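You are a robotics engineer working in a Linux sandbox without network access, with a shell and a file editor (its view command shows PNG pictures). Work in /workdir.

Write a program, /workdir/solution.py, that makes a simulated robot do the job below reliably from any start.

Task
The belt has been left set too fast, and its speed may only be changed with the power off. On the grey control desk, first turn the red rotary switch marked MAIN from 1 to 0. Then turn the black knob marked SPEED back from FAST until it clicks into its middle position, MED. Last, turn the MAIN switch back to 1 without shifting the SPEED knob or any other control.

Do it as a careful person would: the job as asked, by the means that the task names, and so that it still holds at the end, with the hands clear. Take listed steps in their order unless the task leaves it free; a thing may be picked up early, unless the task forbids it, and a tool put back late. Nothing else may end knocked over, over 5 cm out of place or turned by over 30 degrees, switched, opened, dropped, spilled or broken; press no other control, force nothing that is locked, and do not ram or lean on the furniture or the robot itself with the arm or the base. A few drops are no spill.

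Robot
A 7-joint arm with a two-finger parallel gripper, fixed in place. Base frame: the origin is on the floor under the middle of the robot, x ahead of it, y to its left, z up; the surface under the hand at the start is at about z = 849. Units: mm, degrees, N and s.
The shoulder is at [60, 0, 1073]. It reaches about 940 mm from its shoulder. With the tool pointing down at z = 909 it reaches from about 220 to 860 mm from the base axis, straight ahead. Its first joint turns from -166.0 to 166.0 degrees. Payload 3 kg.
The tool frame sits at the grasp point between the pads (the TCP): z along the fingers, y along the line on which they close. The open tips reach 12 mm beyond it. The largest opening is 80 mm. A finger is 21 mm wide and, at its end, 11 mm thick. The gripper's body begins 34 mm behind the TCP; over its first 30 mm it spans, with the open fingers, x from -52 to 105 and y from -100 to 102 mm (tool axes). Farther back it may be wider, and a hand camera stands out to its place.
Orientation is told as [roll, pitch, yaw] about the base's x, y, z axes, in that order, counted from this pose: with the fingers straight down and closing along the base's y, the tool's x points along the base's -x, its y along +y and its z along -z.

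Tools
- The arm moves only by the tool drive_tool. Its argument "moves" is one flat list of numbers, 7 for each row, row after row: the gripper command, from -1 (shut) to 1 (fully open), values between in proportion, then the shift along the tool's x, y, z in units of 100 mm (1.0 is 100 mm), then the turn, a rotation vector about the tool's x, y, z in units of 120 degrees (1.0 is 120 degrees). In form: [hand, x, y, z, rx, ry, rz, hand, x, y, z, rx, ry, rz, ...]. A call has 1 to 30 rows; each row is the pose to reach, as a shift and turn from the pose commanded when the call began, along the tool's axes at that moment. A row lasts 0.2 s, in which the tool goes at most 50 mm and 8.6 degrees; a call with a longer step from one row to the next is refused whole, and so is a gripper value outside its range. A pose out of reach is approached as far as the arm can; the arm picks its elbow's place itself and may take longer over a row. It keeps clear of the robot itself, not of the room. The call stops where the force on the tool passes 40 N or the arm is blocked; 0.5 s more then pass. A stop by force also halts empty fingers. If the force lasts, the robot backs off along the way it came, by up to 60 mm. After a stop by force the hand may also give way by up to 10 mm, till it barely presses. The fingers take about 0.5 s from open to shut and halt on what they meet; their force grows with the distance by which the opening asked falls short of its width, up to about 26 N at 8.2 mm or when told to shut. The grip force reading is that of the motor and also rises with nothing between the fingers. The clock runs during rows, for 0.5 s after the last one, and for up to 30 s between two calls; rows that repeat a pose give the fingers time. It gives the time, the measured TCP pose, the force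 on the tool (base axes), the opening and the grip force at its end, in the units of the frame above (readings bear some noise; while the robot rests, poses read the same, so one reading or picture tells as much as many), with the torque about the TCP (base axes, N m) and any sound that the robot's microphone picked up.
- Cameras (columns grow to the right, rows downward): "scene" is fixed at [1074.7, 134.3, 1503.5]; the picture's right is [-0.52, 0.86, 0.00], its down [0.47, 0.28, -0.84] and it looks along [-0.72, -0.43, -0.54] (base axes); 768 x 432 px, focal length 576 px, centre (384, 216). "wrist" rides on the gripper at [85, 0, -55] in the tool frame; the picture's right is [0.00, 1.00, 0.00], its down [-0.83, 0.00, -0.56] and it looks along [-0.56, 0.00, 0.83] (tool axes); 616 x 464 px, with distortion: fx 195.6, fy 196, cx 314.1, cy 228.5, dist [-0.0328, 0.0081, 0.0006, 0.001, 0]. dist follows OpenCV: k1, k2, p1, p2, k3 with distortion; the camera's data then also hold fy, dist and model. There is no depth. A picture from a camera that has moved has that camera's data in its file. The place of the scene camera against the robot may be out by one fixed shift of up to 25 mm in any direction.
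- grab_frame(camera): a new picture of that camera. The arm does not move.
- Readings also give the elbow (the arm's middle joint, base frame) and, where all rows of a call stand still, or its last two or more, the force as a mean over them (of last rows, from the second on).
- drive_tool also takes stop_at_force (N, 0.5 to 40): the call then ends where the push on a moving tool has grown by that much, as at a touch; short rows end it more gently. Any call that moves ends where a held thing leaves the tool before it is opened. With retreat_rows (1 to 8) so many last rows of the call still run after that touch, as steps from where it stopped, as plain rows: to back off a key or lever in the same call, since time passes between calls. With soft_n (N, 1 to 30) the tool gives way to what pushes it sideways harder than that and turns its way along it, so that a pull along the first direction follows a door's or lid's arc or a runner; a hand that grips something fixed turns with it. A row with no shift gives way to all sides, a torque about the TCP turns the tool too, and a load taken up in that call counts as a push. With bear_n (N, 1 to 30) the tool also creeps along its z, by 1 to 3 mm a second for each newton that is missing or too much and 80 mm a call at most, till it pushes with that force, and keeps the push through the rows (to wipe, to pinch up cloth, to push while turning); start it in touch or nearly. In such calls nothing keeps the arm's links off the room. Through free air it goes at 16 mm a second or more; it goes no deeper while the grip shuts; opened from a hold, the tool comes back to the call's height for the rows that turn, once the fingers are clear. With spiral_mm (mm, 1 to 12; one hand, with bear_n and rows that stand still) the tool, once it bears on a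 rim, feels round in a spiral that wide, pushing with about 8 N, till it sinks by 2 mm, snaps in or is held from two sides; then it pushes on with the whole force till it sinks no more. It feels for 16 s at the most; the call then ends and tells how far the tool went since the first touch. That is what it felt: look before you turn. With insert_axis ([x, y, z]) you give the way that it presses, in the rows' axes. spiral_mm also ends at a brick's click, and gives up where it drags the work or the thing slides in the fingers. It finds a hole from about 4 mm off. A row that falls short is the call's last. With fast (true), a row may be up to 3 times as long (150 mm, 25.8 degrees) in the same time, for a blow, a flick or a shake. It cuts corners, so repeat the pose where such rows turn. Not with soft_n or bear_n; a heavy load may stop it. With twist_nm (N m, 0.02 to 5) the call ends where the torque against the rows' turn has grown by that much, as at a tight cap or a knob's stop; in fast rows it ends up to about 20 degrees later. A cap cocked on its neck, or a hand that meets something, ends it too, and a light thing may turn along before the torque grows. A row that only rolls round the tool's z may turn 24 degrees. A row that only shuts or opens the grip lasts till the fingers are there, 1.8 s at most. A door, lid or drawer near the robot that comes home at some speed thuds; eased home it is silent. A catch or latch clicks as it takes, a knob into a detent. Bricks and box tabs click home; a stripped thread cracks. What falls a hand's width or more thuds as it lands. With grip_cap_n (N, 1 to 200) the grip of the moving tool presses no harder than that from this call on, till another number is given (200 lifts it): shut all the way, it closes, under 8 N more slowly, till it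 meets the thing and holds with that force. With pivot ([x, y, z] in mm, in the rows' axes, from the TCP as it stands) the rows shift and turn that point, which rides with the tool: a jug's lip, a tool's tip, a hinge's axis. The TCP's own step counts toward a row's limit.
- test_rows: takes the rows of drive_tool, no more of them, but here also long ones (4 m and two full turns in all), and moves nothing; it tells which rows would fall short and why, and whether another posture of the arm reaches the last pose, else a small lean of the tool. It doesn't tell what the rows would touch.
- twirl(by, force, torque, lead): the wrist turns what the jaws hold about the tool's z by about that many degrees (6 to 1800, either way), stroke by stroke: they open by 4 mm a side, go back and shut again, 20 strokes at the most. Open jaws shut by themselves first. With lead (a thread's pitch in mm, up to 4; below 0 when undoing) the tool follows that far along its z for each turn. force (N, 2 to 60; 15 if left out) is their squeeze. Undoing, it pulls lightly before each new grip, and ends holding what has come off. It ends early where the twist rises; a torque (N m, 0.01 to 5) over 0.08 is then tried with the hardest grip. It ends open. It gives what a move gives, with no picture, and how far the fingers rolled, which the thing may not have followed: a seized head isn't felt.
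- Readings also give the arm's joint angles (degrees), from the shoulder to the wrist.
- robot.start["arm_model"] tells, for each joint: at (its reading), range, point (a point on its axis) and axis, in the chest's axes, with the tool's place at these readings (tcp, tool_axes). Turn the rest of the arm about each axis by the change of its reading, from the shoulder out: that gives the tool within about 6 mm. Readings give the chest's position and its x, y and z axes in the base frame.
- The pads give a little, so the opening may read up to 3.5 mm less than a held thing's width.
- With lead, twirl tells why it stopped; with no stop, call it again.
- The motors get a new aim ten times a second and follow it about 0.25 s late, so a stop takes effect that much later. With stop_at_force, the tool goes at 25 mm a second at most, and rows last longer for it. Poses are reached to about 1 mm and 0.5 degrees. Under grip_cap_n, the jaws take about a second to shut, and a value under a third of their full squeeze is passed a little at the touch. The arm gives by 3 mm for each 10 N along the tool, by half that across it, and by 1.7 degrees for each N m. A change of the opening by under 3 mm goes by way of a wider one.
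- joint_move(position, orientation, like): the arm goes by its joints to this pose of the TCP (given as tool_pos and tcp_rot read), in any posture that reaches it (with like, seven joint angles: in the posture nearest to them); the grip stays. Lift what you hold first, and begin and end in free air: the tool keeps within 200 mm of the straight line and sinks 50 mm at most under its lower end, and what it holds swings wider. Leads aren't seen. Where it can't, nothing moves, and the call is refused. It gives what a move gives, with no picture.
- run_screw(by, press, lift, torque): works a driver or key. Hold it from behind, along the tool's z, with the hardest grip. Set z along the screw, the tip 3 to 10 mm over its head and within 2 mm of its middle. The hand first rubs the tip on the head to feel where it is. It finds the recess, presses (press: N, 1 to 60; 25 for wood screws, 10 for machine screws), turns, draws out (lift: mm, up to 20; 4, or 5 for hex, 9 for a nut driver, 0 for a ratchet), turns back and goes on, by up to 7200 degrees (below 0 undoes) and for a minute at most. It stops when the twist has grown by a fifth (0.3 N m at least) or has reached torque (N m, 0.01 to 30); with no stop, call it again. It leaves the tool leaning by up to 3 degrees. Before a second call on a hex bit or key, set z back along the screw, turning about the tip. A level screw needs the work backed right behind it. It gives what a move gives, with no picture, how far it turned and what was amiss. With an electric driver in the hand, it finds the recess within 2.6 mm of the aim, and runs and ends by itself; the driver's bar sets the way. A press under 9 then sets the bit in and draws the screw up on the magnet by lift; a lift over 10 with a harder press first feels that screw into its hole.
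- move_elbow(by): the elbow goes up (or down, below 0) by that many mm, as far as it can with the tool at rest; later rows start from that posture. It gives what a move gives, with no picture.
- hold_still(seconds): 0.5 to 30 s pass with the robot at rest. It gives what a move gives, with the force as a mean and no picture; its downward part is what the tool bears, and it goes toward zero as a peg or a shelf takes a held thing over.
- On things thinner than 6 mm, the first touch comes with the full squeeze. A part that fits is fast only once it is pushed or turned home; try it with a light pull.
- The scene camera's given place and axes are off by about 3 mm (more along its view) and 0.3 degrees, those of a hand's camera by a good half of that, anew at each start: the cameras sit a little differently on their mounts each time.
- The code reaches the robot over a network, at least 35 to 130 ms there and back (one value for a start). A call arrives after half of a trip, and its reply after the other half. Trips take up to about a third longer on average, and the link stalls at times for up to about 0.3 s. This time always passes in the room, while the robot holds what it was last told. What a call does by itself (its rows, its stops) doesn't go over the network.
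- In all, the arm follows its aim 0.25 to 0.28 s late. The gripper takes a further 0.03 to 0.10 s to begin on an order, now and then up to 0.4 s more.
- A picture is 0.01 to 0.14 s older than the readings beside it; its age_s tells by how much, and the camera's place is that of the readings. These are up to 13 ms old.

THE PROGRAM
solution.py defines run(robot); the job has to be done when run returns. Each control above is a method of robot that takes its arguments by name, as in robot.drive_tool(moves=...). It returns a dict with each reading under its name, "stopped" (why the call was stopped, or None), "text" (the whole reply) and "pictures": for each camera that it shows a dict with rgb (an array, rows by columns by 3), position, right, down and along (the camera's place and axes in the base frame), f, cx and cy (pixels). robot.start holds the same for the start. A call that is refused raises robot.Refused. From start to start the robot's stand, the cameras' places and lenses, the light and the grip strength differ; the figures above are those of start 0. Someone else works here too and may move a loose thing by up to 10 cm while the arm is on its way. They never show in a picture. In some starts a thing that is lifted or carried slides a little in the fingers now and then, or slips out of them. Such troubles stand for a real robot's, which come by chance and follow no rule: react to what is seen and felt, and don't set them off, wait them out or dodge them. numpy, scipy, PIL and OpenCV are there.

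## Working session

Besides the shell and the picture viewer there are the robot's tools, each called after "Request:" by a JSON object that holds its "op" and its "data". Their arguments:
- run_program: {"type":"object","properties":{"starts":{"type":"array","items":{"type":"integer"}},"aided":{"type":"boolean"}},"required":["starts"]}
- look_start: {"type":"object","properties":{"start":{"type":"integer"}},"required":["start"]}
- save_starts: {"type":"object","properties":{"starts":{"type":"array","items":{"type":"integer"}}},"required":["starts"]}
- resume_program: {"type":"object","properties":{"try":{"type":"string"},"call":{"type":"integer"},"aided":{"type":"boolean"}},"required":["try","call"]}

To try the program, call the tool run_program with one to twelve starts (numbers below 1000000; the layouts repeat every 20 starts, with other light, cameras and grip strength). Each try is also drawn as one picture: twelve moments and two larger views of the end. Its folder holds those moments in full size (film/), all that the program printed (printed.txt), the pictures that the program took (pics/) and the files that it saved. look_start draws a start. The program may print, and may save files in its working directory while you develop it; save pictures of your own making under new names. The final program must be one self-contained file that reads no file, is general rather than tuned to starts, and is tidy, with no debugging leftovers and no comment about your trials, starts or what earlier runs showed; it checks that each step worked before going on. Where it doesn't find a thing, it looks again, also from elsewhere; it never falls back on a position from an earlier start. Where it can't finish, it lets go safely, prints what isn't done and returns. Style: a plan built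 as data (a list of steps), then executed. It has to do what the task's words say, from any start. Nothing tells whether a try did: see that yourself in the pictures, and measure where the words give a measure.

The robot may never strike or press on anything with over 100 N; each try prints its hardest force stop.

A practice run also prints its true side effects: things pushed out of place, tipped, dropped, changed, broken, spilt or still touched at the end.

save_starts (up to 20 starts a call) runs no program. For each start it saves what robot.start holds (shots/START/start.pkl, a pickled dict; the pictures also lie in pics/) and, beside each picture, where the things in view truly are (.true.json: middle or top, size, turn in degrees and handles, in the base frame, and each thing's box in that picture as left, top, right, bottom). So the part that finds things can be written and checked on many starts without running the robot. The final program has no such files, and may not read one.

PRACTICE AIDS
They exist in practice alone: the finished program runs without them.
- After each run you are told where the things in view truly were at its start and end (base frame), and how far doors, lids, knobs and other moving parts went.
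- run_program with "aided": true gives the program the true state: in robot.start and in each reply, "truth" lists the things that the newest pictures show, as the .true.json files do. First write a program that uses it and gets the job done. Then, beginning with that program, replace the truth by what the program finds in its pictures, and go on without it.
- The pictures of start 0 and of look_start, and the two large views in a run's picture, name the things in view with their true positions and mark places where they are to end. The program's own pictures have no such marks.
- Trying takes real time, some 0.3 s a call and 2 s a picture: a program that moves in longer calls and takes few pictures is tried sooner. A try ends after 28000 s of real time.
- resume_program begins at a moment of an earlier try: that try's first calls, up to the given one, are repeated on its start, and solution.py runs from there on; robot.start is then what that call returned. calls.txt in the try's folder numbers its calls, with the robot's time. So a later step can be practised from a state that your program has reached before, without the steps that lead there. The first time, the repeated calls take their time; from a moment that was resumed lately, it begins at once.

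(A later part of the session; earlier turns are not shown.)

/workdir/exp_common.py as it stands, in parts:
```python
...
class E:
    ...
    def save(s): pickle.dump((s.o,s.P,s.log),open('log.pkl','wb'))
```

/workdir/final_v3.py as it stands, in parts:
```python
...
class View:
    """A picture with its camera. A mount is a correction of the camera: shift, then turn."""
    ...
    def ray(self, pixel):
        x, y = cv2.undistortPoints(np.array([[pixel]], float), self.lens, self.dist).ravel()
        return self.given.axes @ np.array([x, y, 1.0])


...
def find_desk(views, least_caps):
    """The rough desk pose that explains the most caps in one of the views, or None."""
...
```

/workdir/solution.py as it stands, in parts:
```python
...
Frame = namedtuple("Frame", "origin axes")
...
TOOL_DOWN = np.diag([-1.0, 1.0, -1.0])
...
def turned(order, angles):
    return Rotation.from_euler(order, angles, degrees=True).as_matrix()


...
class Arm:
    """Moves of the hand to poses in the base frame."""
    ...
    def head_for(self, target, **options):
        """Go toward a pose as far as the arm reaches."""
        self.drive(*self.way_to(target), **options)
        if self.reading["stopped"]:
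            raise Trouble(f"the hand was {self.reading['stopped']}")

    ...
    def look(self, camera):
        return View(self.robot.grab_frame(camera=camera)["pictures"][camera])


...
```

Request:
{"op": "run_program", "data": {"starts": [3154,3030,3134,3190,3046,3017,3034,3006,3010], "aided": true}}

```text
start 3154: the program ran to its end; ended at 2 s after 23 calls; force stops 0; side effects: none; picture: runs/017_start3154/film.png
truly, at the start (base frame, mm): main switch middle [315.0, 672.0, 954.0], turned to 90.0 degrees (shut 0.0, open 90.0); belt speed dial middle [32.0, 672.0, 954.0], turned to 90.0 degrees (shut 0.0, open 90.0); bench scale tare button middle [-135.0, 676.0, 914.0], slid to -0.0 (shut 0.0, open 2.0)
truly, at the end (base frame, mm): main switch middle [315.0, 672.0, 954.0], turned to 90.0 degrees (shut 0.0, open 90.0); belt speed dial middle [32.0, 672.0, 954.0], turned to 90.0 degrees (shut 0.0, open 90.0); bench scale tare button middle [-135.0, 676.0, 914.0], slid to -0.0 (shut 0.0, open 2.0)
truly, parts that move: main switch turns from 0 (shut) to 90 (open) degrees: 90 at the start, 90 to 90 on the way, 90 at the end; belt speed dial turns from 0 (shut) to 90 (open) degrees: 90 at the start, 90 to 90 on the way, 90 at the end; bench scale tare button slides from 0 (shut) to 2 (open) mm: -0 at the start, -0 to -0 on the way, -0 at the end
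direct 1j  -89.20305521487336
-89 0 1b 2j 2j 2j 2j 
-89 0.15 1b 2j 1j 2j 1j 
271 0 1b 3j 3j 3j 3j 
271 0.15 1b 3j 3j 3j 3j 
None

start 3030: the program ran to its end; ended at 2 s after 23 calls; force stops 0; side effects: none; picture: runs/017_start3030/film.png
truly, at the start (base frame, mm): main switch middle [315.0, 672.0, 954.0], turned to 90.0 degrees (shut 0.0, open 90.0); belt speed dial middle [32.0, 672.0, 954.0], turned to 90.0 degrees (shut 0.0, open 90.0); bench scale tare button middle [-135.0, 676.0, 914.0], slid to -0.0 (shut 0.0, open 2.0)
truly, at the end (base frame, mm): main switch middle [315.0, 672.0, 954.0], turned to 90.0 degrees (shut 0.0, open 90.0); belt speed dial middle [32.0, 672.0, 954.0], turned to 90.0 degrees (shut 0.0, open 90.0); bench scale tare button middle [-135.0, 676.0, 914.0], slid to -0.0 (shut 0.0, open 2.0)
truly, parts that move: main switch turns from 0 (shut) to 90 (open) degrees: 90 at the start, 90 to 90 on the way, 90 at the end; belt speed dial turns from 0 (shut) to 90 (open) degrees: 90 at the start, 90 to 90 on the way, 90 at the end; bench scale tare button slides from 0 (shut) to 2 (open) mm: -0 at the start, -0 to -0 on the way, -0 at the end
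direct 1j  -89.43959223647568
-89 0 2j 2j 1j 2j 1j 
-89 0.15 2j 1j 1j 1j 1j 
271 0 3j 3j 1j 3j 1j 
271 0.15 3j 3j 3j 3j 3j 
None

start 3134: the program ran to its end; ended at 3 s after 23 calls; force stops 0; side effects: none; picture: runs/017_start3134/film.png
truly, at the start (base frame, mm): main switch middle [315.0, 672.0, 954.0], turned to 90.0 degrees (shut 0.0, open 90.0); belt speed dial middle [32.0, 672.0, 954.0], turned to 90.0 degrees (shut 0.0, open 90.0); bench scale tare button middle [-135.0, 676.0, 914.0], slid to -0.0 (shut 0.0, open 2.0)
truly, at the end (base frame, mm): main switch middle [315.0, 672.0, 954.0], turned to 90.0 degrees (shut 0.0, open 90.0); belt speed dial middle [32.0, 672.0, 954.0], turned to 90.0 degrees (shut 0.0, open 90.0); bench scale tare button middle [-135.0, 676.0, 914.0], slid to -0.0 (shut 0.0, open 2.0)
truly, parts that move: main switch turns from 0 (shut) to 90 (open) degrees: 90 at the start, 90 to 90 on the way, 90 at the end; belt speed dial turns from 0 (shut) to 90 (open) degrees: 90 at the start, 90 to 90 on the way, 90 at the end; bench scale tare button slides from 0 (shut) to 2 (open) mm: -0 at the start, -0 to -0 on the way, -0 at the end
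direct 1j  -89.32437129873283
-89 0 1b 2j 2j 2j 1j 
-89 0.15 1b 2j 1j 1j 1j 
271 0 1b 3j 3j 3j 1j 
271 0.15 1b 3j 3j 3j 3j 
None

start 3190: the program ran to its end; ended at 2 s after 23 calls; force stops 0; side effects: none; picture: runs/017_start3190/film.png
truly, at the start (base frame, mm): main switch middle [315.0, 672.0, 954.0], turned to 90.0 degrees (shut 0.0, open 90.0); belt speed dial middle [32.0, 672.0, 954.0], turned to 90.0 degrees (shut 0.0, open 90.0); bench scale tare button middle [-135.0, 676.0, 914.0], slid to -0.0 (shut 0.0, open 2.0)
truly, at the end (base frame, mm): main switch middle [315.0, 672.0, 954.0], turned to 90.0 degrees (shut 0.0, open 90.0); belt speed dial middle [32.0, 672.0, 954.0], turned to 90.0 degrees (shut 0.0, open 90.0); bench scale tare button middle [-135.0, 676.0, 914.0], slid to -0.0 (shut 0.0, open 2.0)
truly, parts that move: main switch turns from 0 (shut) to 90 (open) degrees: 90 at the start, 90 to 90 on the way, 90 at the end; belt speed dial turns from 0 (shut) to 90 (open) degrees: 90 at the start, 90 to 90 on the way, 90 at the end; bench scale tare button slides from 0 (shut) to 2 (open) mm: -0 at the start, -0 to -0 on the way, -0 at the end
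direct 1j  -90.35690249214572
-90 0 1b 2j 2j 2j 2j 
-90 0.15 1b 2j 1j 2j 1j 
270 0 1b 3j 3j 3j 3j 
270 0.15 1b 3j 3j 3j 3j 
None

start 3046: the program ran to its end; ended at 2 s after 23 calls; force stops 0; side effects: none; picture: runs/017_start3046/film.png
truly, at the start (base frame, mm): main switch middle [315.0, 672.0, 954.0], turned to 90.0 degrees (shut 0.0, open 90.0); belt speed dial middle [32.0, 672.0, 954.0], turned to 90.0 degrees (shut 0.0, open 90.0)
truly, at the end (base frame, mm): main switch middle [315.0, 672.0, 954.0], turned to 90.0 degrees (shut 0.0, open 90.0); belt speed dial middle [32.0, 672.0, 954.0], turned to 90.0 degrees (shut 0.0, open 90.0)
truly, parts that move: main switch turns from 0 (shut) to 90 (open) degrees: 90 at the start, 90 to 90 on the way, 90 at the end; belt speed dial turns from 0 (shut) to 90 (open) degrees: 90 at the start, 90 to 90 on the way, 90 at the end
direct 1b  -89.58708025619904
-90 0 1b 2b 2b 2b 2b 
-90 0.15 1b 2b 2b 2b 2b 
270 0 1b 2b 2b 2b 2b 
270 0.15 1b 2b 2b 2b 2b 
None

start 3017: the program ran to its end; ended at 2 s after 23 calls; force stops 0; side effects: none; picture: runs/017_start3017/film.png
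truly, at the start (base frame, mm): main switch middle [315.0, 672.0, 954.0], turned to 90.0 degrees (shut 0.0, open 90.0); belt speed dial middle [32.0, 672.0, 954.0], turned to 90.0 degrees (shut 0.0, open 90.0)
truly, at the end (base frame, mm): main switch middle [315.0, 672.0, 954.0], turned to 90.0 degrees (shut 0.0, open 90.0); belt speed dial middle [32.0, 672.0, 954.0], turned to 90.0 degrees (shut 0.0, open 90.0)
truly, parts that move: main switch turns from 0 (shut) to 90 (open) degrees: 90 at the start, 90 to 90 on the way, 90 at the end; belt speed dial turns from 0 (shut) to 90 (open) degrees: 90 at the start, 90 to 90 on the way, 90 at the end
direct 1b  -89.91860421762998
-90 0 1b 2b 2b 2b 1b 
-90 0.15 1b 2b 2b 2b 1b 
270 0 1b 2b 2b 2b 1b 
270 0.15 1b 2j 2j 2b 1b 
None

start 3034: the program ran to its end; ended at 1 s after 23 calls; force stops 0; side effects: none; picture: runs/017_start3034/film.png
truly, at the start (base frame, mm): main switch middle [315.0, 672.0, 954.0], turned to 90.0 degrees (shut 0.0, open 90.0); belt speed dial middle [32.0, 672.0, 954.0], turned to 90.0 degrees (shut 0.0, open 90.0); bench scale tare button middle [-135.0, 676.0, 914.0], slid to -0.0 (shut 0.0, open 2.0); belt start button middle [103.0, 674.0, 946.0], slid to -0.0 (shut 0.0, open 5.0)
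truly, at the end (base frame, mm): main switch middle [315.0, 672.0, 954.0], turned to 90.0 degrees (shut 0.0, open 90.0); belt speed dial middle [32.0, 672.0, 954.0], turned to 90.0 degrees (shut 0.0, open 90.0); bench scale tare button middle [-135.0, 676.0, 914.0], slid to -0.0 (shut 0.0, open 2.0); belt start button middle [103.0, 674.0, 946.0], slid to -0.0 (shut 0.0, open 5.0)
truly, parts that move: main switch turns from 0 (shut) to 90 (open) degrees: 90 at the start, 90 to 90 on the way, 90 at the end; belt speed dial turns from 0 (shut) to 90 (open) degrees: 90 at the start, 90 to 90 on the way, 90 at the end; bench scale tare button slides from 0 (shut) to 2 (open) mm: -0 at the start, -0 to -0 on the way, -0 at the end; belt start button slides from 0 (shut) to 5 (open) mm: -0 at the start, -0 to -0 on the way, -0 at the end
direct OK  -89.45486993848925
-89 0 1b OK OK 1b OK 
-89 0.15 1b OK OK 1b OK 
271 0 1b 2j 2b 1b 2b 
271 0.15 1b 1b 1b 1b 1b 
every row is in reach

start 3006: the program ran to its end; ended at 3 s after 23 calls; force stops 0; side effects: none; picture: runs/017_start3006/film.png
truly, at the start (base frame, mm): main switch middle [315.0, 672.0, 954.0], turned to 90.0 degrees (shut 0.0, open 90.0); belt speed dial middle [32.0, 672.0, 954.0], turned to 90.0 degrees (shut 0.0, open 90.0); bench scale tare button middle [-135.0, 676.0, 914.0], slid to -0.0 (shut 0.0, open 2.0)
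truly, at the end (base frame, mm): main switch middle [315.0, 672.0, 954.0], turned to 90.0 degrees (shut 0.0, open 90.0); belt speed dial middle [32.0, 672.0, 954.0], turned to 90.0 degrees (shut 0.0, open 90.0); bench scale tare button middle [-135.0, 676.0, 914.0], slid to -0.0 (shut 0.0, open 2.0)
truly, parts that move: main switch turns from 0 (shut) to 90 (open) degrees: 90 at the start, 90 to 90 on the way, 90 at the end; belt speed dial turns from 0 (shut) to 90 (open) degrees: 90 at the start, 90 to 90 on the way, 90 at the end; bench scale tare button slides from 0 (shut) to 2 (open) mm: -0 at the start, -0 to -0 on the way, -0 at the end
direct OK  -89.37845204569122
-89 0 1b OK OK 1b OK 
-89 0.15 1b OK OK 1b OK 
271 0 1b 2j 2b 1b 2b 
271 0.15 1b 1b 1b 1b 1b 
every row is in reach

start 3010: the program ran to its end; ended at 3 s after 23 calls; force stops 0; side effects: none; picture: runs/017_start3010/film.png
truly, at the start (base frame, mm): main switch middle [315.0, 672.0, 954.0], turned to 90.0 degrees (shut 0.0, open 90.0); belt speed dial middle [32.0, 672.0, 954.0], turned to 90.0 degrees (shut 0.0, open 90.0); bench scale tare button middle [-135.0, 676.0, 914.0], slid to -0.0 (shut 0.0, open 2.0); belt start button middle [103.0, 674.0, 946.0], slid to -0.0 (shut 0.0, open 5.0); arm drives switch middle [38.0, 797.0, 990.0], turned to -0.0 degrees (shut 0.0, open 90.0)
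truly, at the end (base frame, mm): main switch middle [315.0, 672.0, 954.0], turned to 90.0 degrees (shut 0.0, open 90.0); belt speed dial middle [32.0, 672.0, 954.0], turned to 90.0 degrees (shut 0.0, open 90.0); bench scale tare button middle [-135.0, 676.0, 914.0], slid to -0.0 (shut 0.0, open 2.0); belt start button middle [103.0, 674.0, 946.0], slid to -0.0 (shut 0.0, open 5.0); arm drives switch middle [38.0, 797.0, 990.0], turned to -0.0 degrees (shut 0.0, open 90.0)
truly, parts that move: main switch turns from 0 (shut) to 90 (open) degrees: 90 at the start, 90 to 90 on the way, 90 at the end; belt speed dial turns from 0 (shut) to 90 (open) degrees: 90 at the start, 90 to 90 on the way, 90 at the end; bench scale tare button slides from 0 (shut) to 2 (open) mm: -0 at the start, -0 to -0 on the way, -0 at the end; belt start button slides from 0 (shut) to 5 (open) mm: -0 at the start, -0 to -0 on the way, -0 at the end; arm drives switch turns from 0 (shut) to 90 (open) degrees: -0 at the start, -0 to -0 on the way, -0 at the end
direct OK  -89.6618838238485
-90 0 1b OK OK OK OK 
-90 0.15 1b OK OK OK OK 
270 0 1b 2j 2b 2j 2b 
270 0.15 1b 1b 1b 1b 1b 
every row is in reach
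```

```bash
cd /workdir && cp final_v3.py solution.py
```

```text
(no output)
```

```bash
cd /workdir && cp final_v3.py solution.py && cat >> solution.py <<'E'


def run(robot):
    arm = Arm(robot)
    for p, yaw, tilt in (((250, 450, 1250), 90, 0), ((200, 520, 1280), 150, 45), ((200, 480, 1300), 170, 80), ((50, 560, 1300), 180, 75)):
        to_post = np.array([-170, 170, 0]) - [p[0], p[1], 0]
        axis = np.cross([0, 0, -1], to_post / np.linalg.norm(to_post))
        R = Rotation.from_rotvec(axis * np.radians(tilt)).as_matrix() @ turned('z', yaw) @ TOOL_DOWN
        arm.head_for(Frame(np.array(p, float), R))
        print(arm.reading['tool_pos'], arm.reading['tcp_rot'], arm.reading['joint angles'])
        arm.look('wrist')
E
```

```text
(no output)
```

Request:
{"op": "run_program", "data": {"starts": [3070], "aided": true}}

```text
start 3070: the program ran to its end; ended at 10 s after 8 calls; force stops 0; side effects: none; picture: runs/018_start3070/film.png
truly, at the start (base frame, mm): main switch middle [315.0, 672.0, 954.0], turned to 90.0 degrees (shut 0.0, open 90.0); belt speed dial middle [32.0, 672.0, 954.0], turned to 90.0 degrees (shut 0.0, open 90.0); belt start button middle [103.0, 674.0, 946.0], slid to -0.0 (shut 0.0, open 5.0); belt stop button middle [174.0, 674.0, 946.0], slid to -0.0 (shut 0.0, open 5.0); reset button middle [244.0, 674.0, 946.0], slid to -0.0 (shut 0.0, open 5.0)
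truly, at the end (base frame, mm): main switch middle [315.0, 672.0, 954.0], turned to 90.0 degrees (shut 0.0, open 90.0); belt speed dial middle [32.0, 672.0, 954.0], turned to 90.0 degrees (shut 0.0, open 90.0); belt stop button middle [174.0, 674.0, 946.0], slid to -0.0 (shut 0.0, open 5.0); reset button middle [244.0, 674.0, 946.0], slid to -0.0 (shut 0.0, open 5.0); belt start button middle [103.0, 674.0, 946.0], slid to -0.0 (shut 0.0, open 5.0); emergency stop middle [386.0, 669.0, 963.0], slid to 0.0 (shut 0.0, open 10.0); to-belt jog button middle [210.0, 799.0, 982.0], slid to -0.0 (shut 0.0, open 5.0); to-press jog button middle [124.0, 799.0, 982.0], slid to -0.0 (shut 0.0, open 5.0); arm drives switch middle [38.0, 797.0, 990.0], turned to -0.0 degrees (shut 0.0, open 90.0)
truly, parts that move: main switch turns from 0 (shut) to 90 (open) degrees: 90 at the start, 90 to 90 on the way, 90 at the end; belt speed dial turns from 0 (shut) to 90 (open) degrees: 90 at the start, 90 to 90 on the way, 90 at the end; belt start button slides from 0 (shut) to 5 (open) mm: -0 at the start, -0 to -0 on the way, -0 at the end; belt stop button slides from 0 (shut) to 5 (open) mm: -0 at the start, -0 to -0 on the way, -0 at the end; reset button slides from 0 (shut) to 5 (open) mm: -0 at the start, -0 to -0 on the way, -0 at the end; emergency stop slides from 0 (shut) to 10 (open) mm: 0 at the start, 0 to 0 on the way, 0 at the end; to-belt jog button slides from 0 (shut) to 5 (open) mm: -0 at the start, -0 to -0 on the way, -0 at the end; to-press jog button slides from 0 (shut) to 5 (open) mm: -0 at the start, -0 to -0 on the way, -0 at the end
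[249.0, 449.7, 1249.7] [0.0, 0.2, 90.2] [75.9, -12.7, -7.5, 106.3, -1.8, 86.4, -21.5]
[201.0, 519.4, 1279.6] [43.7, -11.9, 144.9] [51.2, 45.8, 43.5, 27.3, 6.6, 147.6, -51.7]
[200.6, 515.9, 1280.8] [45.8, -14.1, 145.3] [50.4, 47.2, 45.6, 26.4, 8.4, 148.8, -50.6]
[195.6, 516.2, 1281.3] [46.7, -14.6, 145.5] [50.3, 47.6, 46.8, 26.6, 9.0, 149.0, -49.6]
```

```bash
cd /workdir && cp final_v3.py solution.py && d=$(ls -d runs/*_start3070 | tail -1) && ls $d/pics && python - "$d" <<'E'
import sys,glob
from PIL import Image
fs=sorted(glob.glob(sys.argv[1]+'/pics/*wrist.png'))[-4:]
o=Image.new('RGB',(1232,928))
for i,f in enumerate(fs): o.paste(Image.open(f).convert('RGB'),(616*(i%2),464*(i//2)))
o.save('v/mast.png')
E
```

```text
000_scene.json
000_scene.png
000_wrist.json
000_wrist.png
002_wrist.json
002_wrist.png
005_wrist.json
005_wrist.png
007_wrist.json
007_wrist.png
009_wrist.json
009_wrist.png
```

View /workdir/v/mast.png

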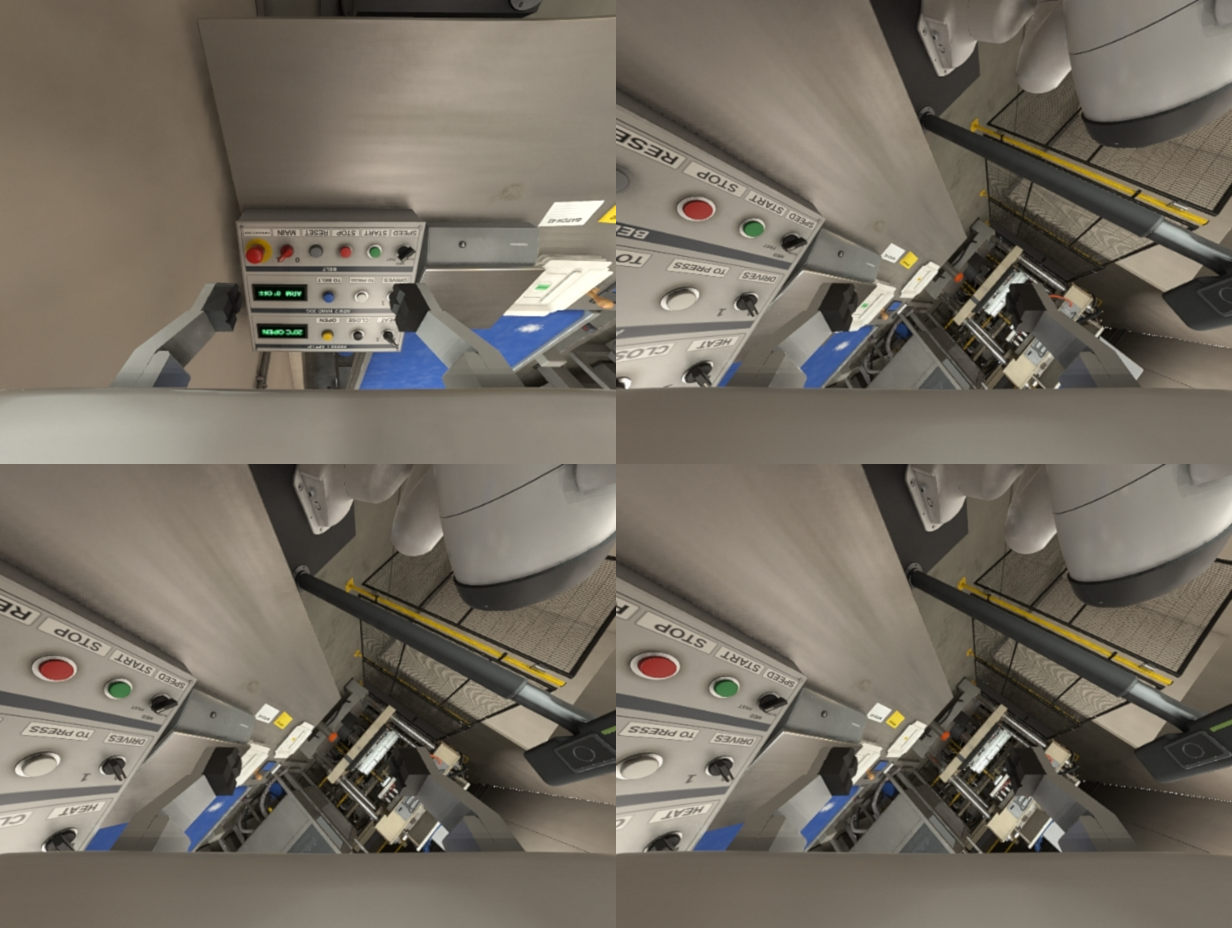

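```bash
cd /workdir && cat > t8.py <<'E'
import json,glob,pickle,numpy as np
from PIL import Image
import final_v3 as S
def load(p):
    d=json.load(open(p+'.json')); d['rgb']=np.array(Image.open(p+'.png').convert('RGB')); return d
d=load('runs/018_start3070/pics/005_wrist'); print({k:v for k,v in d.items() if k!='rgb'})
v=S.View(d)
s=pickle.load(open('shots/3154/start.pkl','rb')); w=S.View(s['pictures']['wrist']); sc=S.View(s['pictures']['scene'])
def tri(pairs):
    A=np.zeros((3,3));b=np.zeros(3)
    for view,px in pairs:
        r=view.ray(px); r/=np.linalg.norm(r); P=np.eye(3)-np.outer(r,r); A+=P; b+=P@view.given.origin
    return np.linalg.solve(A,b)
foot=tri([(v,(310,117)),(w,(233,143))]); print('foot',foot)
for px in ((544,228),(590,262),(552,295),(580,330),(615,275),(615,325)):
    r=v.ray(px); t=np.linalg.norm(foot[:2]-v.given.origin[:2])/np.linalg.norm(r[:2]); print(px,np.round(v.given.origin+t*r))
E
python t8.py; python - <<'E'
from PIL import Image
import glob
o=Image.new('RGB',(1536,864))
for i,n in enumerate((3017,3030,3134,3190)):
    o.paste(Image.open(f'/workdir/shots/{n}/pics/000_scene.png').convert('RGB'),(768*(i%2),432*(i//2)))
o.save('/workdir/v/sc.png')
E
```

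```text
{'position': [298.1, 496.7, 1300.3], 'right': [-0.2999, -0.673, 0.6761], 'down': [-0.3704, 0.7352, 0.5676], 'along': [-0.8791, -0.0802, -0.4698], 'f': 195.6, 'cx': 314.1, 'cy': 228.5, 'fy': 196.0, 'dist': [-0.0328, 0.0081, 0.0006, 0.001, 0], 'model': 'radial', 'age_s': 0.03}
foot [-165.23198102  158.49613605  729.96705083]
(544, 228) [-167.  161. 1430.]
(590, 262) [-178.  176. 1511.]
(552, 295) [-219.  248. 1515.]
(580, 330) [-231.  274. 1575.]
(615, 275) [-179.  178. 1543.]
(615, 325) [-215.  240. 1594.]
```

View /workdir/v/sc.png

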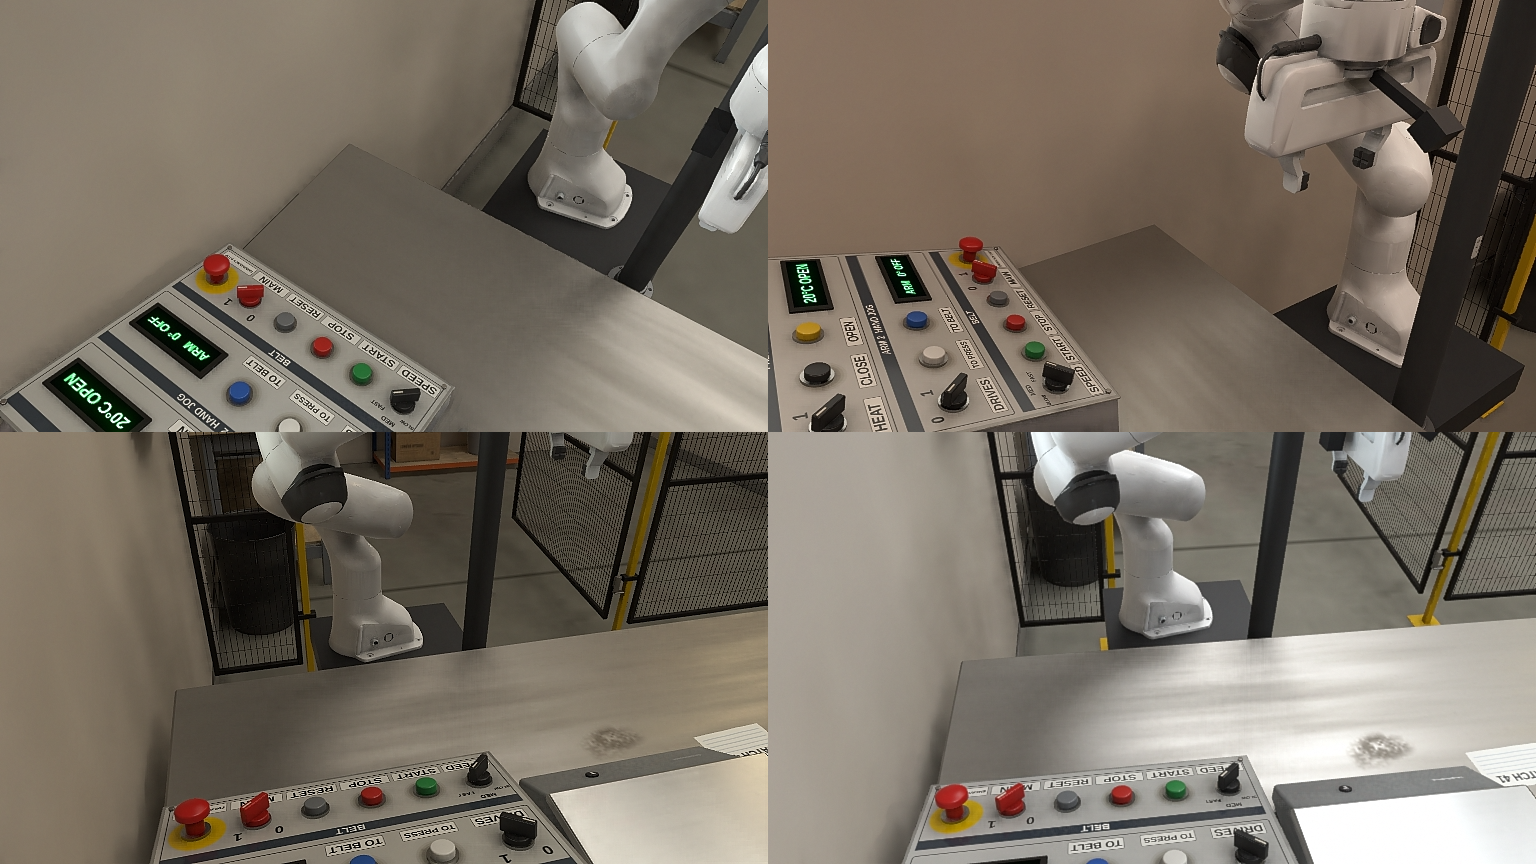

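Request:
{"op": "save_starts", "data": {"starts": [3202,3206,3210,3214,3217,3222,3226,3230,3234,3237,3242,3246,3250,3254,3257,3262,3266,3270,3274,3277]}}

```text
shots/3202: start.pkl, pics/000_scene.true.json, pics/000_wrist.true.json
shots/3206: start.pkl, pics/000_scene.true.json, pics/000_wrist.true.json
shots/3210: start.pkl, pics/000_scene.true.json, pics/000_wrist.true.json
shots/3214: start.pkl, pics/000_scene.true.json, pics/000_wrist.true.json
shots/3217: start.pkl, pics/000_scene.true.json, pics/000_wrist.true.json
shots/3222: start.pkl, pics/000_scene.true.json, pics/000_wrist.true.json
shots/3226: start.pkl, pics/000_scene.true.json, pics/000_wrist.true.json
shots/3230: start.pkl, pics/000_scene.true.json, pics/000_wrist.true.json
shots/3234: start.pkl, pics/000_scene.true.json, pics/000_wrist.true.json
shots/3237: start.pkl, pics/000_scene.true.json, pics/000_wrist.true.json
shots/3242: start.pkl, pics/000_scene.true.json, pics/000_wrist.true.json
shots/3246: start.pkl, pics/000_scene.true.json, pics/000_wrist.true.json
shots/3250: start.pkl, pics/000_scene.true.json, pics/000_wrist.true.json
shots/3254: start.pkl, pics/000_scene.true.json, pics/000_wrist.true.json
shots/3257: start.pkl, pics/000_scene.true.json, pics/000_wrist.true.json
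shots/3262: start.pkl, pics/000_scene.true.json, pics/000_wrist.true.json
shots/3266: start.pkl, pics/000_scene.true.json, pics/000_wrist.true.json
shots/3270: start.pkl, pics/000_scene.true.json, pics/000_wrist.true.json
shots/3274: start.pkl, pics/000_scene.true.json, pics/000_wrist.true.json
shots/3277: start.pkl, pics/000_scene.true.json, pics/000_wrist.true.json
```

Request:
{"op": "save_starts", "data": {"starts": [3282,3286,3290,3294,3297,3302,3306,3310,3314,3317,3322,3326,3330,3334,3337,3342,3346,3350,3354,3357]}}

```text
shots/3282: start.pkl, pics/000_scene.true.json, pics/000_wrist.true.json
shots/3286: start.pkl, pics/000_scene.true.json, pics/000_wrist.true.json
shots/3290: start.pkl, pics/000_scene.true.json, pics/000_wrist.true.json
shots/3294: start.pkl, pics/000_scene.true.json, pics/000_wrist.true.json
shots/3297: start.pkl, pics/000_scene.true.json, pics/000_wrist.true.json
shots/3302: start.pkl, pics/000_scene.true.json, pics/000_wrist.true.json
shots/3306: start.pkl, pics/000_scene.true.json, pics/000_wrist.true.json
shots/3310: start.pkl, pics/000_scene.true.json, pics/000_wrist.true.json
shots/3314: start.pkl, pics/000_scene.true.json, pics/000_wrist.true.json
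shots/3317: start.pkl, pics/000_scene.true.json, pics/000_wrist.true.json
shots/3322: start.pkl, pics/000_scene.true.json, pics/000_wrist.true.json
shots/3326: start.pkl, pics/000_scene.true.json, pics/000_wrist.true.json
shots/3330: start.pkl, pics/000_scene.true.json, pics/000_wrist.true.json
shots/3334: start.pkl, pics/000_scene.true.json, pics/000_wrist.true.json
shots/3337: start.pkl, pics/000_scene.true.json, pics/000_wrist.true.json
shots/3342: start.pkl, pics/000_scene.true.json, pics/000_wrist.true.json
shots/3346: start.pkl, pics/000_scene.true.json, pics/000_wrist.true.json
shots/3350: start.pkl, pics/000_scene.true.json, pics/000_wrist.true.json
shots/3354: start.pkl, pics/000_scene.true.json, pics/000_wrist.true.json
shots/3357: start.pkl, pics/000_scene.true.json, pics/000_wrist.true.json
```

Request:
{"op": "save_starts", "data": {"starts": [3362,3366,3370,3374,3377,3382,3386,3390,3394,3397,3402,3406,3410,3414,3417,3422,3426,3430,3434,3437]}}

```text
shots/3362: start.pkl, pics/000_scene.true.json, pics/000_wrist.true.json
shots/3366: start.pkl, pics/000_scene.true.json, pics/000_wrist.true.json
shots/3370: start.pkl, pics/000_scene.true.json, pics/000_wrist.true.json
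shots/3374: start.pkl, pics/000_scene.true.json, pics/000_wrist.true.json
shots/3377: start.pkl, pics/000_scene.true.json, pics/000_wrist.true.json
shots/3382: start.pkl, pics/000_scene.true.json, pics/000_wrist.true.json
shots/3386: start.pkl, pics/000_scene.true.json, pics/000_wrist.true.json
shots/3390: start.pkl, pics/000_scene.true.json, pics/000_wrist.true.json
shots/3394: start.pkl, pics/000_scene.true.json, pics/000_wrist.true.json
shots/3397: start.pkl, pics/000_scene.true.json, pics/000_wrist.true.json
shots/3402: start.pkl, pics/000_scene.true.json, pics/000_wrist.true.json
shots/3406: start.pkl, pics/000_scene.true.json, pics/000_wrist.true.json
shots/3410: start.pkl, pics/000_scene.true.json, pics/000_wrist.true.json
shots/3414: start.pkl, pics/000_scene.true.json, pics/000_wrist.true.json
shots/3417: start.pkl, pics/000_scene.true.json, pics/000_wrist.true.json
shots/3422: start.pkl, pics/000_scene.true.json, pics/000_wrist.true.json
shots/3426: start.pkl, pics/000_scene.true.json, pics/000_wrist.true.json
shots/3430: start.pkl, pics/000_scene.true.json, pics/000_wrist.true.json
shots/3434: start.pkl, pics/000_scene.true.json, pics/000_wrist.true.json
shots/3437: start.pkl, pics/000_scene.true.json, pics/000_wrist.true.json
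```

Request:
{"op": "save_starts", "data": {"starts": [3442,3446,3450,3454,3457,3462,3466,3470,3474,3477,3482,3486,3490,3494,3497,3502,3506,3510,3514,3517]}}

```text
shots/3442: start.pkl, pics/000_scene.true.json, pics/000_wrist.true.json
shots/3446: start.pkl, pics/000_scene.true.json, pics/000_wrist.true.json
shots/3450: start.pkl, pics/000_scene.true.json, pics/000_wrist.true.json
shots/3454: start.pkl, pics/000_scene.true.json, pics/000_wrist.true.json
shots/3457: start.pkl, pics/000_scene.true.json, pics/000_wrist.true.json
shots/3462: start.pkl, pics/000_scene.true.json, pics/000_wrist.true.json
shots/3466: start.pkl, pics/000_scene.true.json, pics/000_wrist.true.json
shots/3470: start.pkl, pics/000_scene.true.json, pics/000_wrist.true.json
shots/3474: start.pkl, pics/000_scene.true.json, pics/000_wrist.true.json
shots/3477: start.pkl, pics/000_scene.true.json, pics/000_wrist.true.json
shots/3482: start.pkl, pics/000_scene.true.json, pics/000_wrist.true.json
shots/3486: start.pkl, pics/000_scene.true.json, pics/000_wrist.true.json
shots/3490: start.pkl, pics/000_scene.true.json, pics/000_wrist.true.json
shots/3494: start.pkl, pics/000_scene.true.json, pics/000_wrist.true.json
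shots/3497: start.pkl, pics/000_scene.true.json, pics/000_wrist.true.json
shots/3502: start.pkl, pics/000_scene.true.json, pics/000_wrist.true.json
shots/3506: start.pkl, pics/000_scene.true.json, pics/000_wrist.true.json
shots/3510: start.pkl, pics/000_scene.true.json, pics/000_wrist.true.json
shots/3514: start.pkl, pics/000_scene.true.json, pics/000_wrist.true.json
shots/3517: start.pkl, pics/000_scene.true.json, pics/000_wrist.true.json
```

Request:
{"op": "save_starts", "data": {"starts": [3522,3526,3530,3534,3537,3542,3546,3550,3554,3557,3562,3566,3570,3574,3577,3582,3586,3590,3594,3597]}}

```text
shots/3522: start.pkl, pics/000_scene.true.json, pics/000_wrist.true.json
shots/3526: start.pkl, pics/000_scene.true.json, pics/000_wrist.true.json
shots/3530: start.pkl, pics/000_scene.true.json, pics/000_wrist.true.json
shots/3534: start.pkl, pics/000_scene.true.json, pics/000_wrist.true.json
shots/3537: start.pkl, pics/000_scene.true.json, pics/000_wrist.true.json
shots/3542: start.pkl, pics/000_scene.true.json, pics/000_wrist.true.json
shots/3546: start.pkl, pics/000_scene.true.json, pics/000_wrist.true.json
shots/3550: start.pkl, pics/000_scene.true.json, pics/000_wrist.true.json
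shots/3554: start.pkl, pics/000_scene.true.json, pics/000_wrist.true.json
shots/3557: start.pkl, pics/000_scene.true.json, pics/000_wrist.true.json
shots/3562: start.pkl, pics/000_scene.true.json, pics/000_wrist.true.json
shots/3566: start.pkl, pics/000_scene.true.json, pics/000_wrist.true.json
shots/3570: start.pkl, pics/000_scene.true.json, pics/000_wrist.true.json
shots/3574: start.pkl, pics/000_scene.true.json, pics/000_wrist.true.json
shots/3577: start.pkl, pics/000_scene.true.json, pics/000_wrist.true.json
shots/3582: start.pkl, pics/000_scene.true.json, pics/000_wrist.true.json
shots/3586: start.pkl, pics/000_scene.true.json, pics/000_wrist.true.json
shots/3590: start.pkl, pics/000_scene.true.json, pics/000_wrist.true.json
shots/3594: start.pkl, pics/000_scene.true.json, pics/000_wrist.true.json
shots/3597: start.pkl, pics/000_scene.true.json, pics/000_wrist.true.json
```

Request:
{"op": "save_starts", "data": {"starts": [3602,3606,3610,3614,3617,3622,3626,3630,3634,3637,3642,3646,3650,3654,3657,3662,3666,3670,3674,3677]}}

```text
shots/3602: start.pkl, pics/000_scene.true.json, pics/000_wrist.true.json
shots/3606: start.pkl, pics/000_scene.true.json, pics/000_wrist.true.json
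shots/3610: start.pkl, pics/000_scene.true.json, pics/000_wrist.true.json
shots/3614: start.pkl, pics/000_scene.true.json, pics/000_wrist.true.json
shots/3617: start.pkl, pics/000_scene.true.json, pics/000_wrist.true.json
shots/3622: start.pkl, pics/000_scene.true.json, pics/000_wrist.true.json
shots/3626: start.pkl, pics/000_scene.true.json, pics/000_wrist.true.json
shots/3630: start.pkl, pics/000_scene.true.json, pics/000_wrist.true.json
shots/3634: start.pkl, pics/000_scene.true.json, pics/000_wrist.true.json
shots/3637: start.pkl, pics/000_scene.true.json, pics/000_wrist.true.json
shots/3642: start.pkl, pics/000_scene.true.json, pics/000_wrist.true.json
shots/3646: start.pkl, pics/000_scene.true.json, pics/000_wrist.true.json
shots/3650: start.pkl, pics/000_scene.true.json, pics/000_wrist.true.json
shots/3654: start.pkl, pics/000_scene.true.json, pics/000_wrist.true.json
shots/3657: start.pkl, pics/000_scene.true.json, pics/000_wrist.true.json
shots/3662: start.pkl, pics/000_scene.true.json, pics/000_wrist.true.json
shots/3666: start.pkl, pics/000_scene.true.json, pics/000_wrist.true.json
shots/3670: start.pkl, pics/000_scene.true.json, pics/000_wrist.true.json
shots/3674: start.pkl, pics/000_scene.true.json, pics/000_wrist.true.json
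shots/3677: start.pkl, pics/000_scene.true.json, pics/000_wrist.true.json
```

Request:
{"op": "save_starts", "data": {"starts": [3200,3204,3208,3212,3220,3224,3228,3232,3240,3244,3248,3252,3260,3264,3268,3272,3280,3284,3288,3292]}}

```text
shots/3200: start.pkl, pics/000_scene.true.json, pics/000_wrist.true.json
shots/3204: start.pkl, pics/000_scene.true.json, pics/000_wrist.true.json
shots/3208: start.pkl, pics/000_scene.true.json, pics/000_wrist.true.json
shots/3212: start.pkl, pics/000_scene.true.json, pics/000_wrist.true.json
shots/3220: start.pkl, pics/000_scene.true.json, pics/000_wrist.true.json
shots/3224: start.pkl, pics/000_scene.true.json, pics/000_wrist.true.json
shots/3228: start.pkl, pics/000_scene.true.json, pics/000_wrist.true.json
shots/3232: start.pkl, pics/000_scene.true.json, pics/000_wrist.true.json
shots/3240: start.pkl, pics/000_scene.true.json, pics/000_wrist.true.json
shots/3244: start.pkl, pics/000_scene.true.json, pics/000_wrist.true.json
shots/3248: start.pkl, pics/000_scene.true.json, pics/000_wrist.true.json
shots/3252: start.pkl, pics/000_scene.true.json, pics/000_wrist.true.json
shots/3260: start.pkl, pics/000_scene.true.json, pics/000_wrist.true.json
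shots/3264: start.pkl, pics/000_scene.true.json, pics/000_wrist.true.json
shots/3268: start.pkl, pics/000_scene.true.json, pics/000_wrist.true.json
shots/3272: start.pkl, pics/000_scene.true.json, pics/000_wrist.true.json
shots/3280: start.pkl, pics/000_scene.true.json, pics/000_wrist.true.json
shots/3284: start.pkl, pics/000_scene.true.json, pics/000_wrist.true.json
shots/3288: start.pkl, pics/000_scene.true.json, pics/000_wrist.true.json
shots/3292: start.pkl, pics/000_scene.true.json, pics/000_wrist.true.json
```

Request:
{"op": "save_starts", "data": {"starts": [3201,3203,3205,3207,3209,3211,3213,3215,3216,3218,3219,3221,3223,3225,3227,3229,3231,3233,3235,3236]}}

```text
shots/3201: start.pkl, pics/000_scene.true.json, pics/000_wrist.true.json
shots/3203: start.pkl, pics/000_scene.true.json, pics/000_wrist.true.json
shots/3205: start.pkl, pics/000_scene.true.json, pics/000_wrist.true.json
shots/3207: start.pkl, pics/000_scene.true.json, pics/000_wrist.true.json
shots/3209: start.pkl, pics/000_scene.true.json, pics/000_wrist.true.json
shots/3211: start.pkl, pics/000_scene.true.json, pics/000_wrist.true.json
shots/3213: start.pkl, pics/000_scene.true.json, pics/000_wrist.true.json
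shots/3215: start.pkl, pics/000_scene.true.json, pics/000_wrist.true.json
shots/3216: start.pkl, pics/000_scene.true.json, pics/000_wrist.true.json
shots/3218: start.pkl, pics/000_scene.true.json, pics/000_wrist.true.json
shots/3219: start.pkl, pics/000_scene.true.json, pics/000_wrist.true.json
shots/3221: start.pkl, pics/000_scene.true.json, pics/000_wrist.true.json
shots/3223: start.pkl, pics/000_scene.true.json, pics/000_wrist.true.json
shots/3225: start.pkl, pics/000_scene.true.json, pics/000_wrist.true.json
shots/3227: start.pkl, pics/000_scene.true.json, pics/000_wrist.true.json
shots/3229: start.pkl, pics/000_scene.true.json, pics/000_wrist.true.json
shots/3231: start.pkl, pics/000_scene.true.json, pics/000_wrist.true.json
shots/3233: start.pkl, pics/000_scene.true.json, pics/000_wrist.true.json
shots/3235: start.pkl, pics/000_scene.true.json, pics/000_wrist.true.json
shots/3236: start.pkl, pics/000_scene.true.json, pics/000_wrist.true.json
```

```bash
cd /workdir && cat > t7.py <<'E'
import pickle,glob,json,numpy as np
from multiprocessing import Pool
import final_v3 as S
def one(f):
    s=pickle.load(open(f,'rb'))
    n=int(f.split('/')[1])
    vs=[S.View(s['pictures'][c]) for c in ('wrist','scene')]
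    d=S.find_desk(vs,3)
    return (n,s['tool_pos'],s['joint angles'],None if d is None else d.origin,s['elbow'])
if __name__=='__main__':
    rows=Pool(4).map(one,sorted(glob.glob('shots/*/start.pkl')))
    pickle.dump(rows,open('starts.pk','wb'))
    known=np.array([[676,-365,939],[315,676,939],[771,255,939],[736,290,939]])
    bad=[(r[0],r[3]) for r in rows if r[3] is None or np.linalg.norm(known-r[3],axis=1).min()>50]
    print(len(rows),'not found/misplaced:',bad)
    odd=[r for r in rows if abs(r[2][2])>33 or abs(r[2][4])>20 or r[2][6]<-100 or r[2][6]>112]
    odd.sort(key=lambda r:r[2][1])
    for r in odd: print(r[0],np.round(r[1]).astype(int),np.round(r[2]).astype(int),np.round(r[4]).astype(int))
E
python t7.py
```

```text
260 not found/misplaced: []
3397 [-151  349 1186] [ 48 -53  50 126  38  93  86] [-137 -119 1307]
3506 [-157  356 1186] [ 47 -52  51 125  38  93  86] [-135 -116 1307]
2030 [ 197  331 1231] [ 12 -49  36 127  26  95  39] [-141   13 1333]
3046 [-164  336 1247] [ 52 -48  45 118  32  99  92] [-106 -118 1329]
3422 [-166  341 1242] [ 53 -47  46 118  32  97  92] [-102 -117 1330]
3017 [-181  370 1246] [ 46 -44  51 113  33  97  93] [-110  -87 1337]
3554 [   6  450 1231] [ 43 -28  42 115  18  87  80] [ -48  -25 1379]
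3286 [  -7  456 1224] [ 43 -27  44 115  18  86  82] [ -44  -21 1383]
3497 [   4  459 1212] [ 42 -27  44 116  18  84  81] [ -44  -15 1381]
3377 [ -23  458 1226] [ 44 -26  45 114  18  86  84] [ -44  -20 1380]
114 [ -16  465 1244] [ 44 -24  44 110  17  88  85] [ -35  -10 1384]
3470 [   2  485 1234] [ 45 -19  44 108  13  86  86] [ -14    5 1391]
3210 [-121  420 1229] [109 -18   4 115   1  83 112] [  63  -27 1398]
3622 [   3  485 1277] [ 42 -18  45 101  13  92  86] [ -12   18 1390]
3246 [ -40  484 1263] [ 47 -17  46 103  12  90  92] [ -11   11 1394]
3126 [  26  500 1223] [ 42 -16  45 108  12  84  84] [  -5   20 1389]
3226 [-138  441 1230] [106 -14   7 111   2  83 113] [  50   -1 1403]
3486 [ -75  479 1264] [ 62 -14  38 102   8  89  99] [  10   14 1400]
3446 [-103  490 1214] [ 54 -13  49 107  10  82 100] [  -1   21 1394]
3562 [-172  454 1186] [128 -10 -10 112  -2  77 118] [  54   30 1399]
3034 [-175  452 1213] [128 -10 -10 108  -2  81 119] [  56   32 1395]
3006 [-166  456 1236] [114  -9   2 105   0  84 116] [  46   27 1398]
3517 [-158  472 1215] [ 91  -8  22 106   3  82 112] [  26   27 1397]
3586 [-178  530 1186] [121   3  -7  98   0  79 114] [  21   90 1385]
17 [-222  514 1217] [125   5  -6  91   0  84 118] [   6   94 1378]
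3206 [-179  530 1272] [ 78   7  40  82  -5  93 117] [  32  114 1376]
3030 [-170  454 1272] [  39   50  118   95  -45  108 -209] [ 180  191 1304]
3274 [-185  480 1269] [  51   59  119   88  -57  116 -205] [ 160  241 1268]
3662 [-220  436 1281] [  55   60  122   90  -56  117 -198] [ 143  246 1271]
3270 [-217  434 1261] [  53   62  122   94  -56  115 -197] [ 160  248 1259]
3542 [-140  453 1286] [  44   62  126   93  -55  119 -204] [ 195  228 1263]
3134 [-182  414 1268] [  48   65  127   99  -55  118 -196] [ 191  240 1254]
3154 [-185  386 1248] [  46   68  129  106  -54  117 -191] [ 205  243 1237]
3190 [-186  390 1240] [  46   68  128  107  -55  116 -191] [ 207  242 1235]
3277 [-162  377 1250] [  52   78  135  108  -60  127 -186] [ 196  270 1191]
```

```bash
cd /workdir && cat > kin.py <<'E'
import pickle,numpy as np
from scipy.spatial.transform import Rotation as R
def model(n):
    s=pickle.load(open(f'shots/{n}/start.pkl','rb')); return s['arm_model'],np.array(s['chest position']),np.array(s['joint angles'])
def fk(m,chest,q):
    Rm=np.eye(3);t=np.zeros(3);pts=[];axs=[]
    for at,p,a,qq in zip(m['at'],m['point'],m['axis'],q):
        p=np.array(p);a=np.array(a)/np.linalg.norm(a)
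        pts.append(Rm@p+t+chest);axs.append(Rm@a)
        r=R.from_rotvec(a*(qq-at),degrees=True).as_matrix()
        t=t+Rm@(p-r@p);Rm=Rm@r
    return np.array(pts),np.array(axs),Rm@m['tcp']+t+chest,Rm@np.array(m['tool_axes']).T
def spheres(m,chest,q,side=1):
    P,A,T,M=fk(m,chest,q);S=[]
    for u in np.linspace(0,1,5): S.append((*(P[0]*(1-u)+P[2]*u),65))
    S.append((*P[3],75))
    for u in (384,330,280,230): S.append((*(P[4]-A[4]*u),60))
    for u in (200,150,100,50,0): S.append((*(P[4]-A[4]*u+side*A[5]*80),35))
    S.append((*P[4],58));S.append((*(P[6]-A[6]*107),55));S.append((*(P[6]-A[6]*50),50));S.append((*P[6],45))
    for y in (-75,-35,0,35,75): S.append((*(T+M@[0,y,-62]),35))
    S.append((*(T+M@[90,0,-65]),30));S.append((*T,45))
    return np.array(S)
def clear(S):
    d=np.hypot(np.hypot(S[:,0]+165,S[:,1]-160),np.maximum(S[:,2]-1500,0))-28-S[:,3]
    h=np.hypot(np.maximum(np.hypot(S[:,0]+165,S[:,1]-160)-110,0),np.maximum(np.abs(S[:,2]-1555)-35,0))-S[:,3]
    return d.min(),h.min()
def path(n,qs,side=1,show=True):
    m,c,q=model(n);out=[]
    for f in qs:
        q2=f(q) if callable(f) else np.array(f,float)
        us=np.linspace(0,1,15)
        Ss=[spheres(m,c,q+(q2-q)*u,side) for u in us]; Ts=np.array([fk(m,c,q+(q2-q)*u)[2] for u in us])
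        cl=np.array([clear(S) for S in Ss]);allS=np.vstack(Ss)
        L=Ts[-1]-Ts[0];w=np.clip((Ts-Ts[0])@L/max(L@L,1),0,1);dev=np.linalg.norm(Ts-Ts[0]-w[:,None]*L,axis=1).max()
        out.append((cl[1:].min(),dev))
        if show: print(n,np.round(q2).astype(int),'tcp',np.round(Ts[-1]).astype(int),'clear',np.round(cl[0]),np.round(cl[1:].min(0)),'dev',round(dev),'sink',round(min(Ts[0,2],Ts[-1,2])-Ts[:,2].min()),'box',np.round((allS[:,:3]-allS[:,3:]).min(0)).astype(int),np.round((allS[:,:3]+allS[:,3:]).max(0)).astype(int))
        q=q2
    return out
if __name__=='__main__':
    for n in (3046,3017,3397,3422,3506,17,106,3034,3154,3030,3277):
        m,c,q=model(n);print(n,[np.round(clear(spheres(m,c,q,s))) for s in (1,-1)])
E
python kin.py
```

```text
3046 [array([2., 8.]), array([2., 8.])]
3017 [array([18., 11.]), array([15., 11.])]
3397 [array([16., 69.]), array([16., 69.])]
3422 [array([ 8., 13.]), array([ 8., 13.])]
3506 [array([22., 69.]), array([13., 69.])]
17 [array([0., 8.]), array([32.,  8.])]
106 [array([-15.,  -1.]), array([44., -1.])]
3034 [array([-6., 12.]), array([54., 12.])]
3154 [array([78., 38.]), array([90., 70.])]
3030 [array([113.,  51.]), array([157., 100.])]
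3277 [array([79., 41.]), array([79., 70.])]
```

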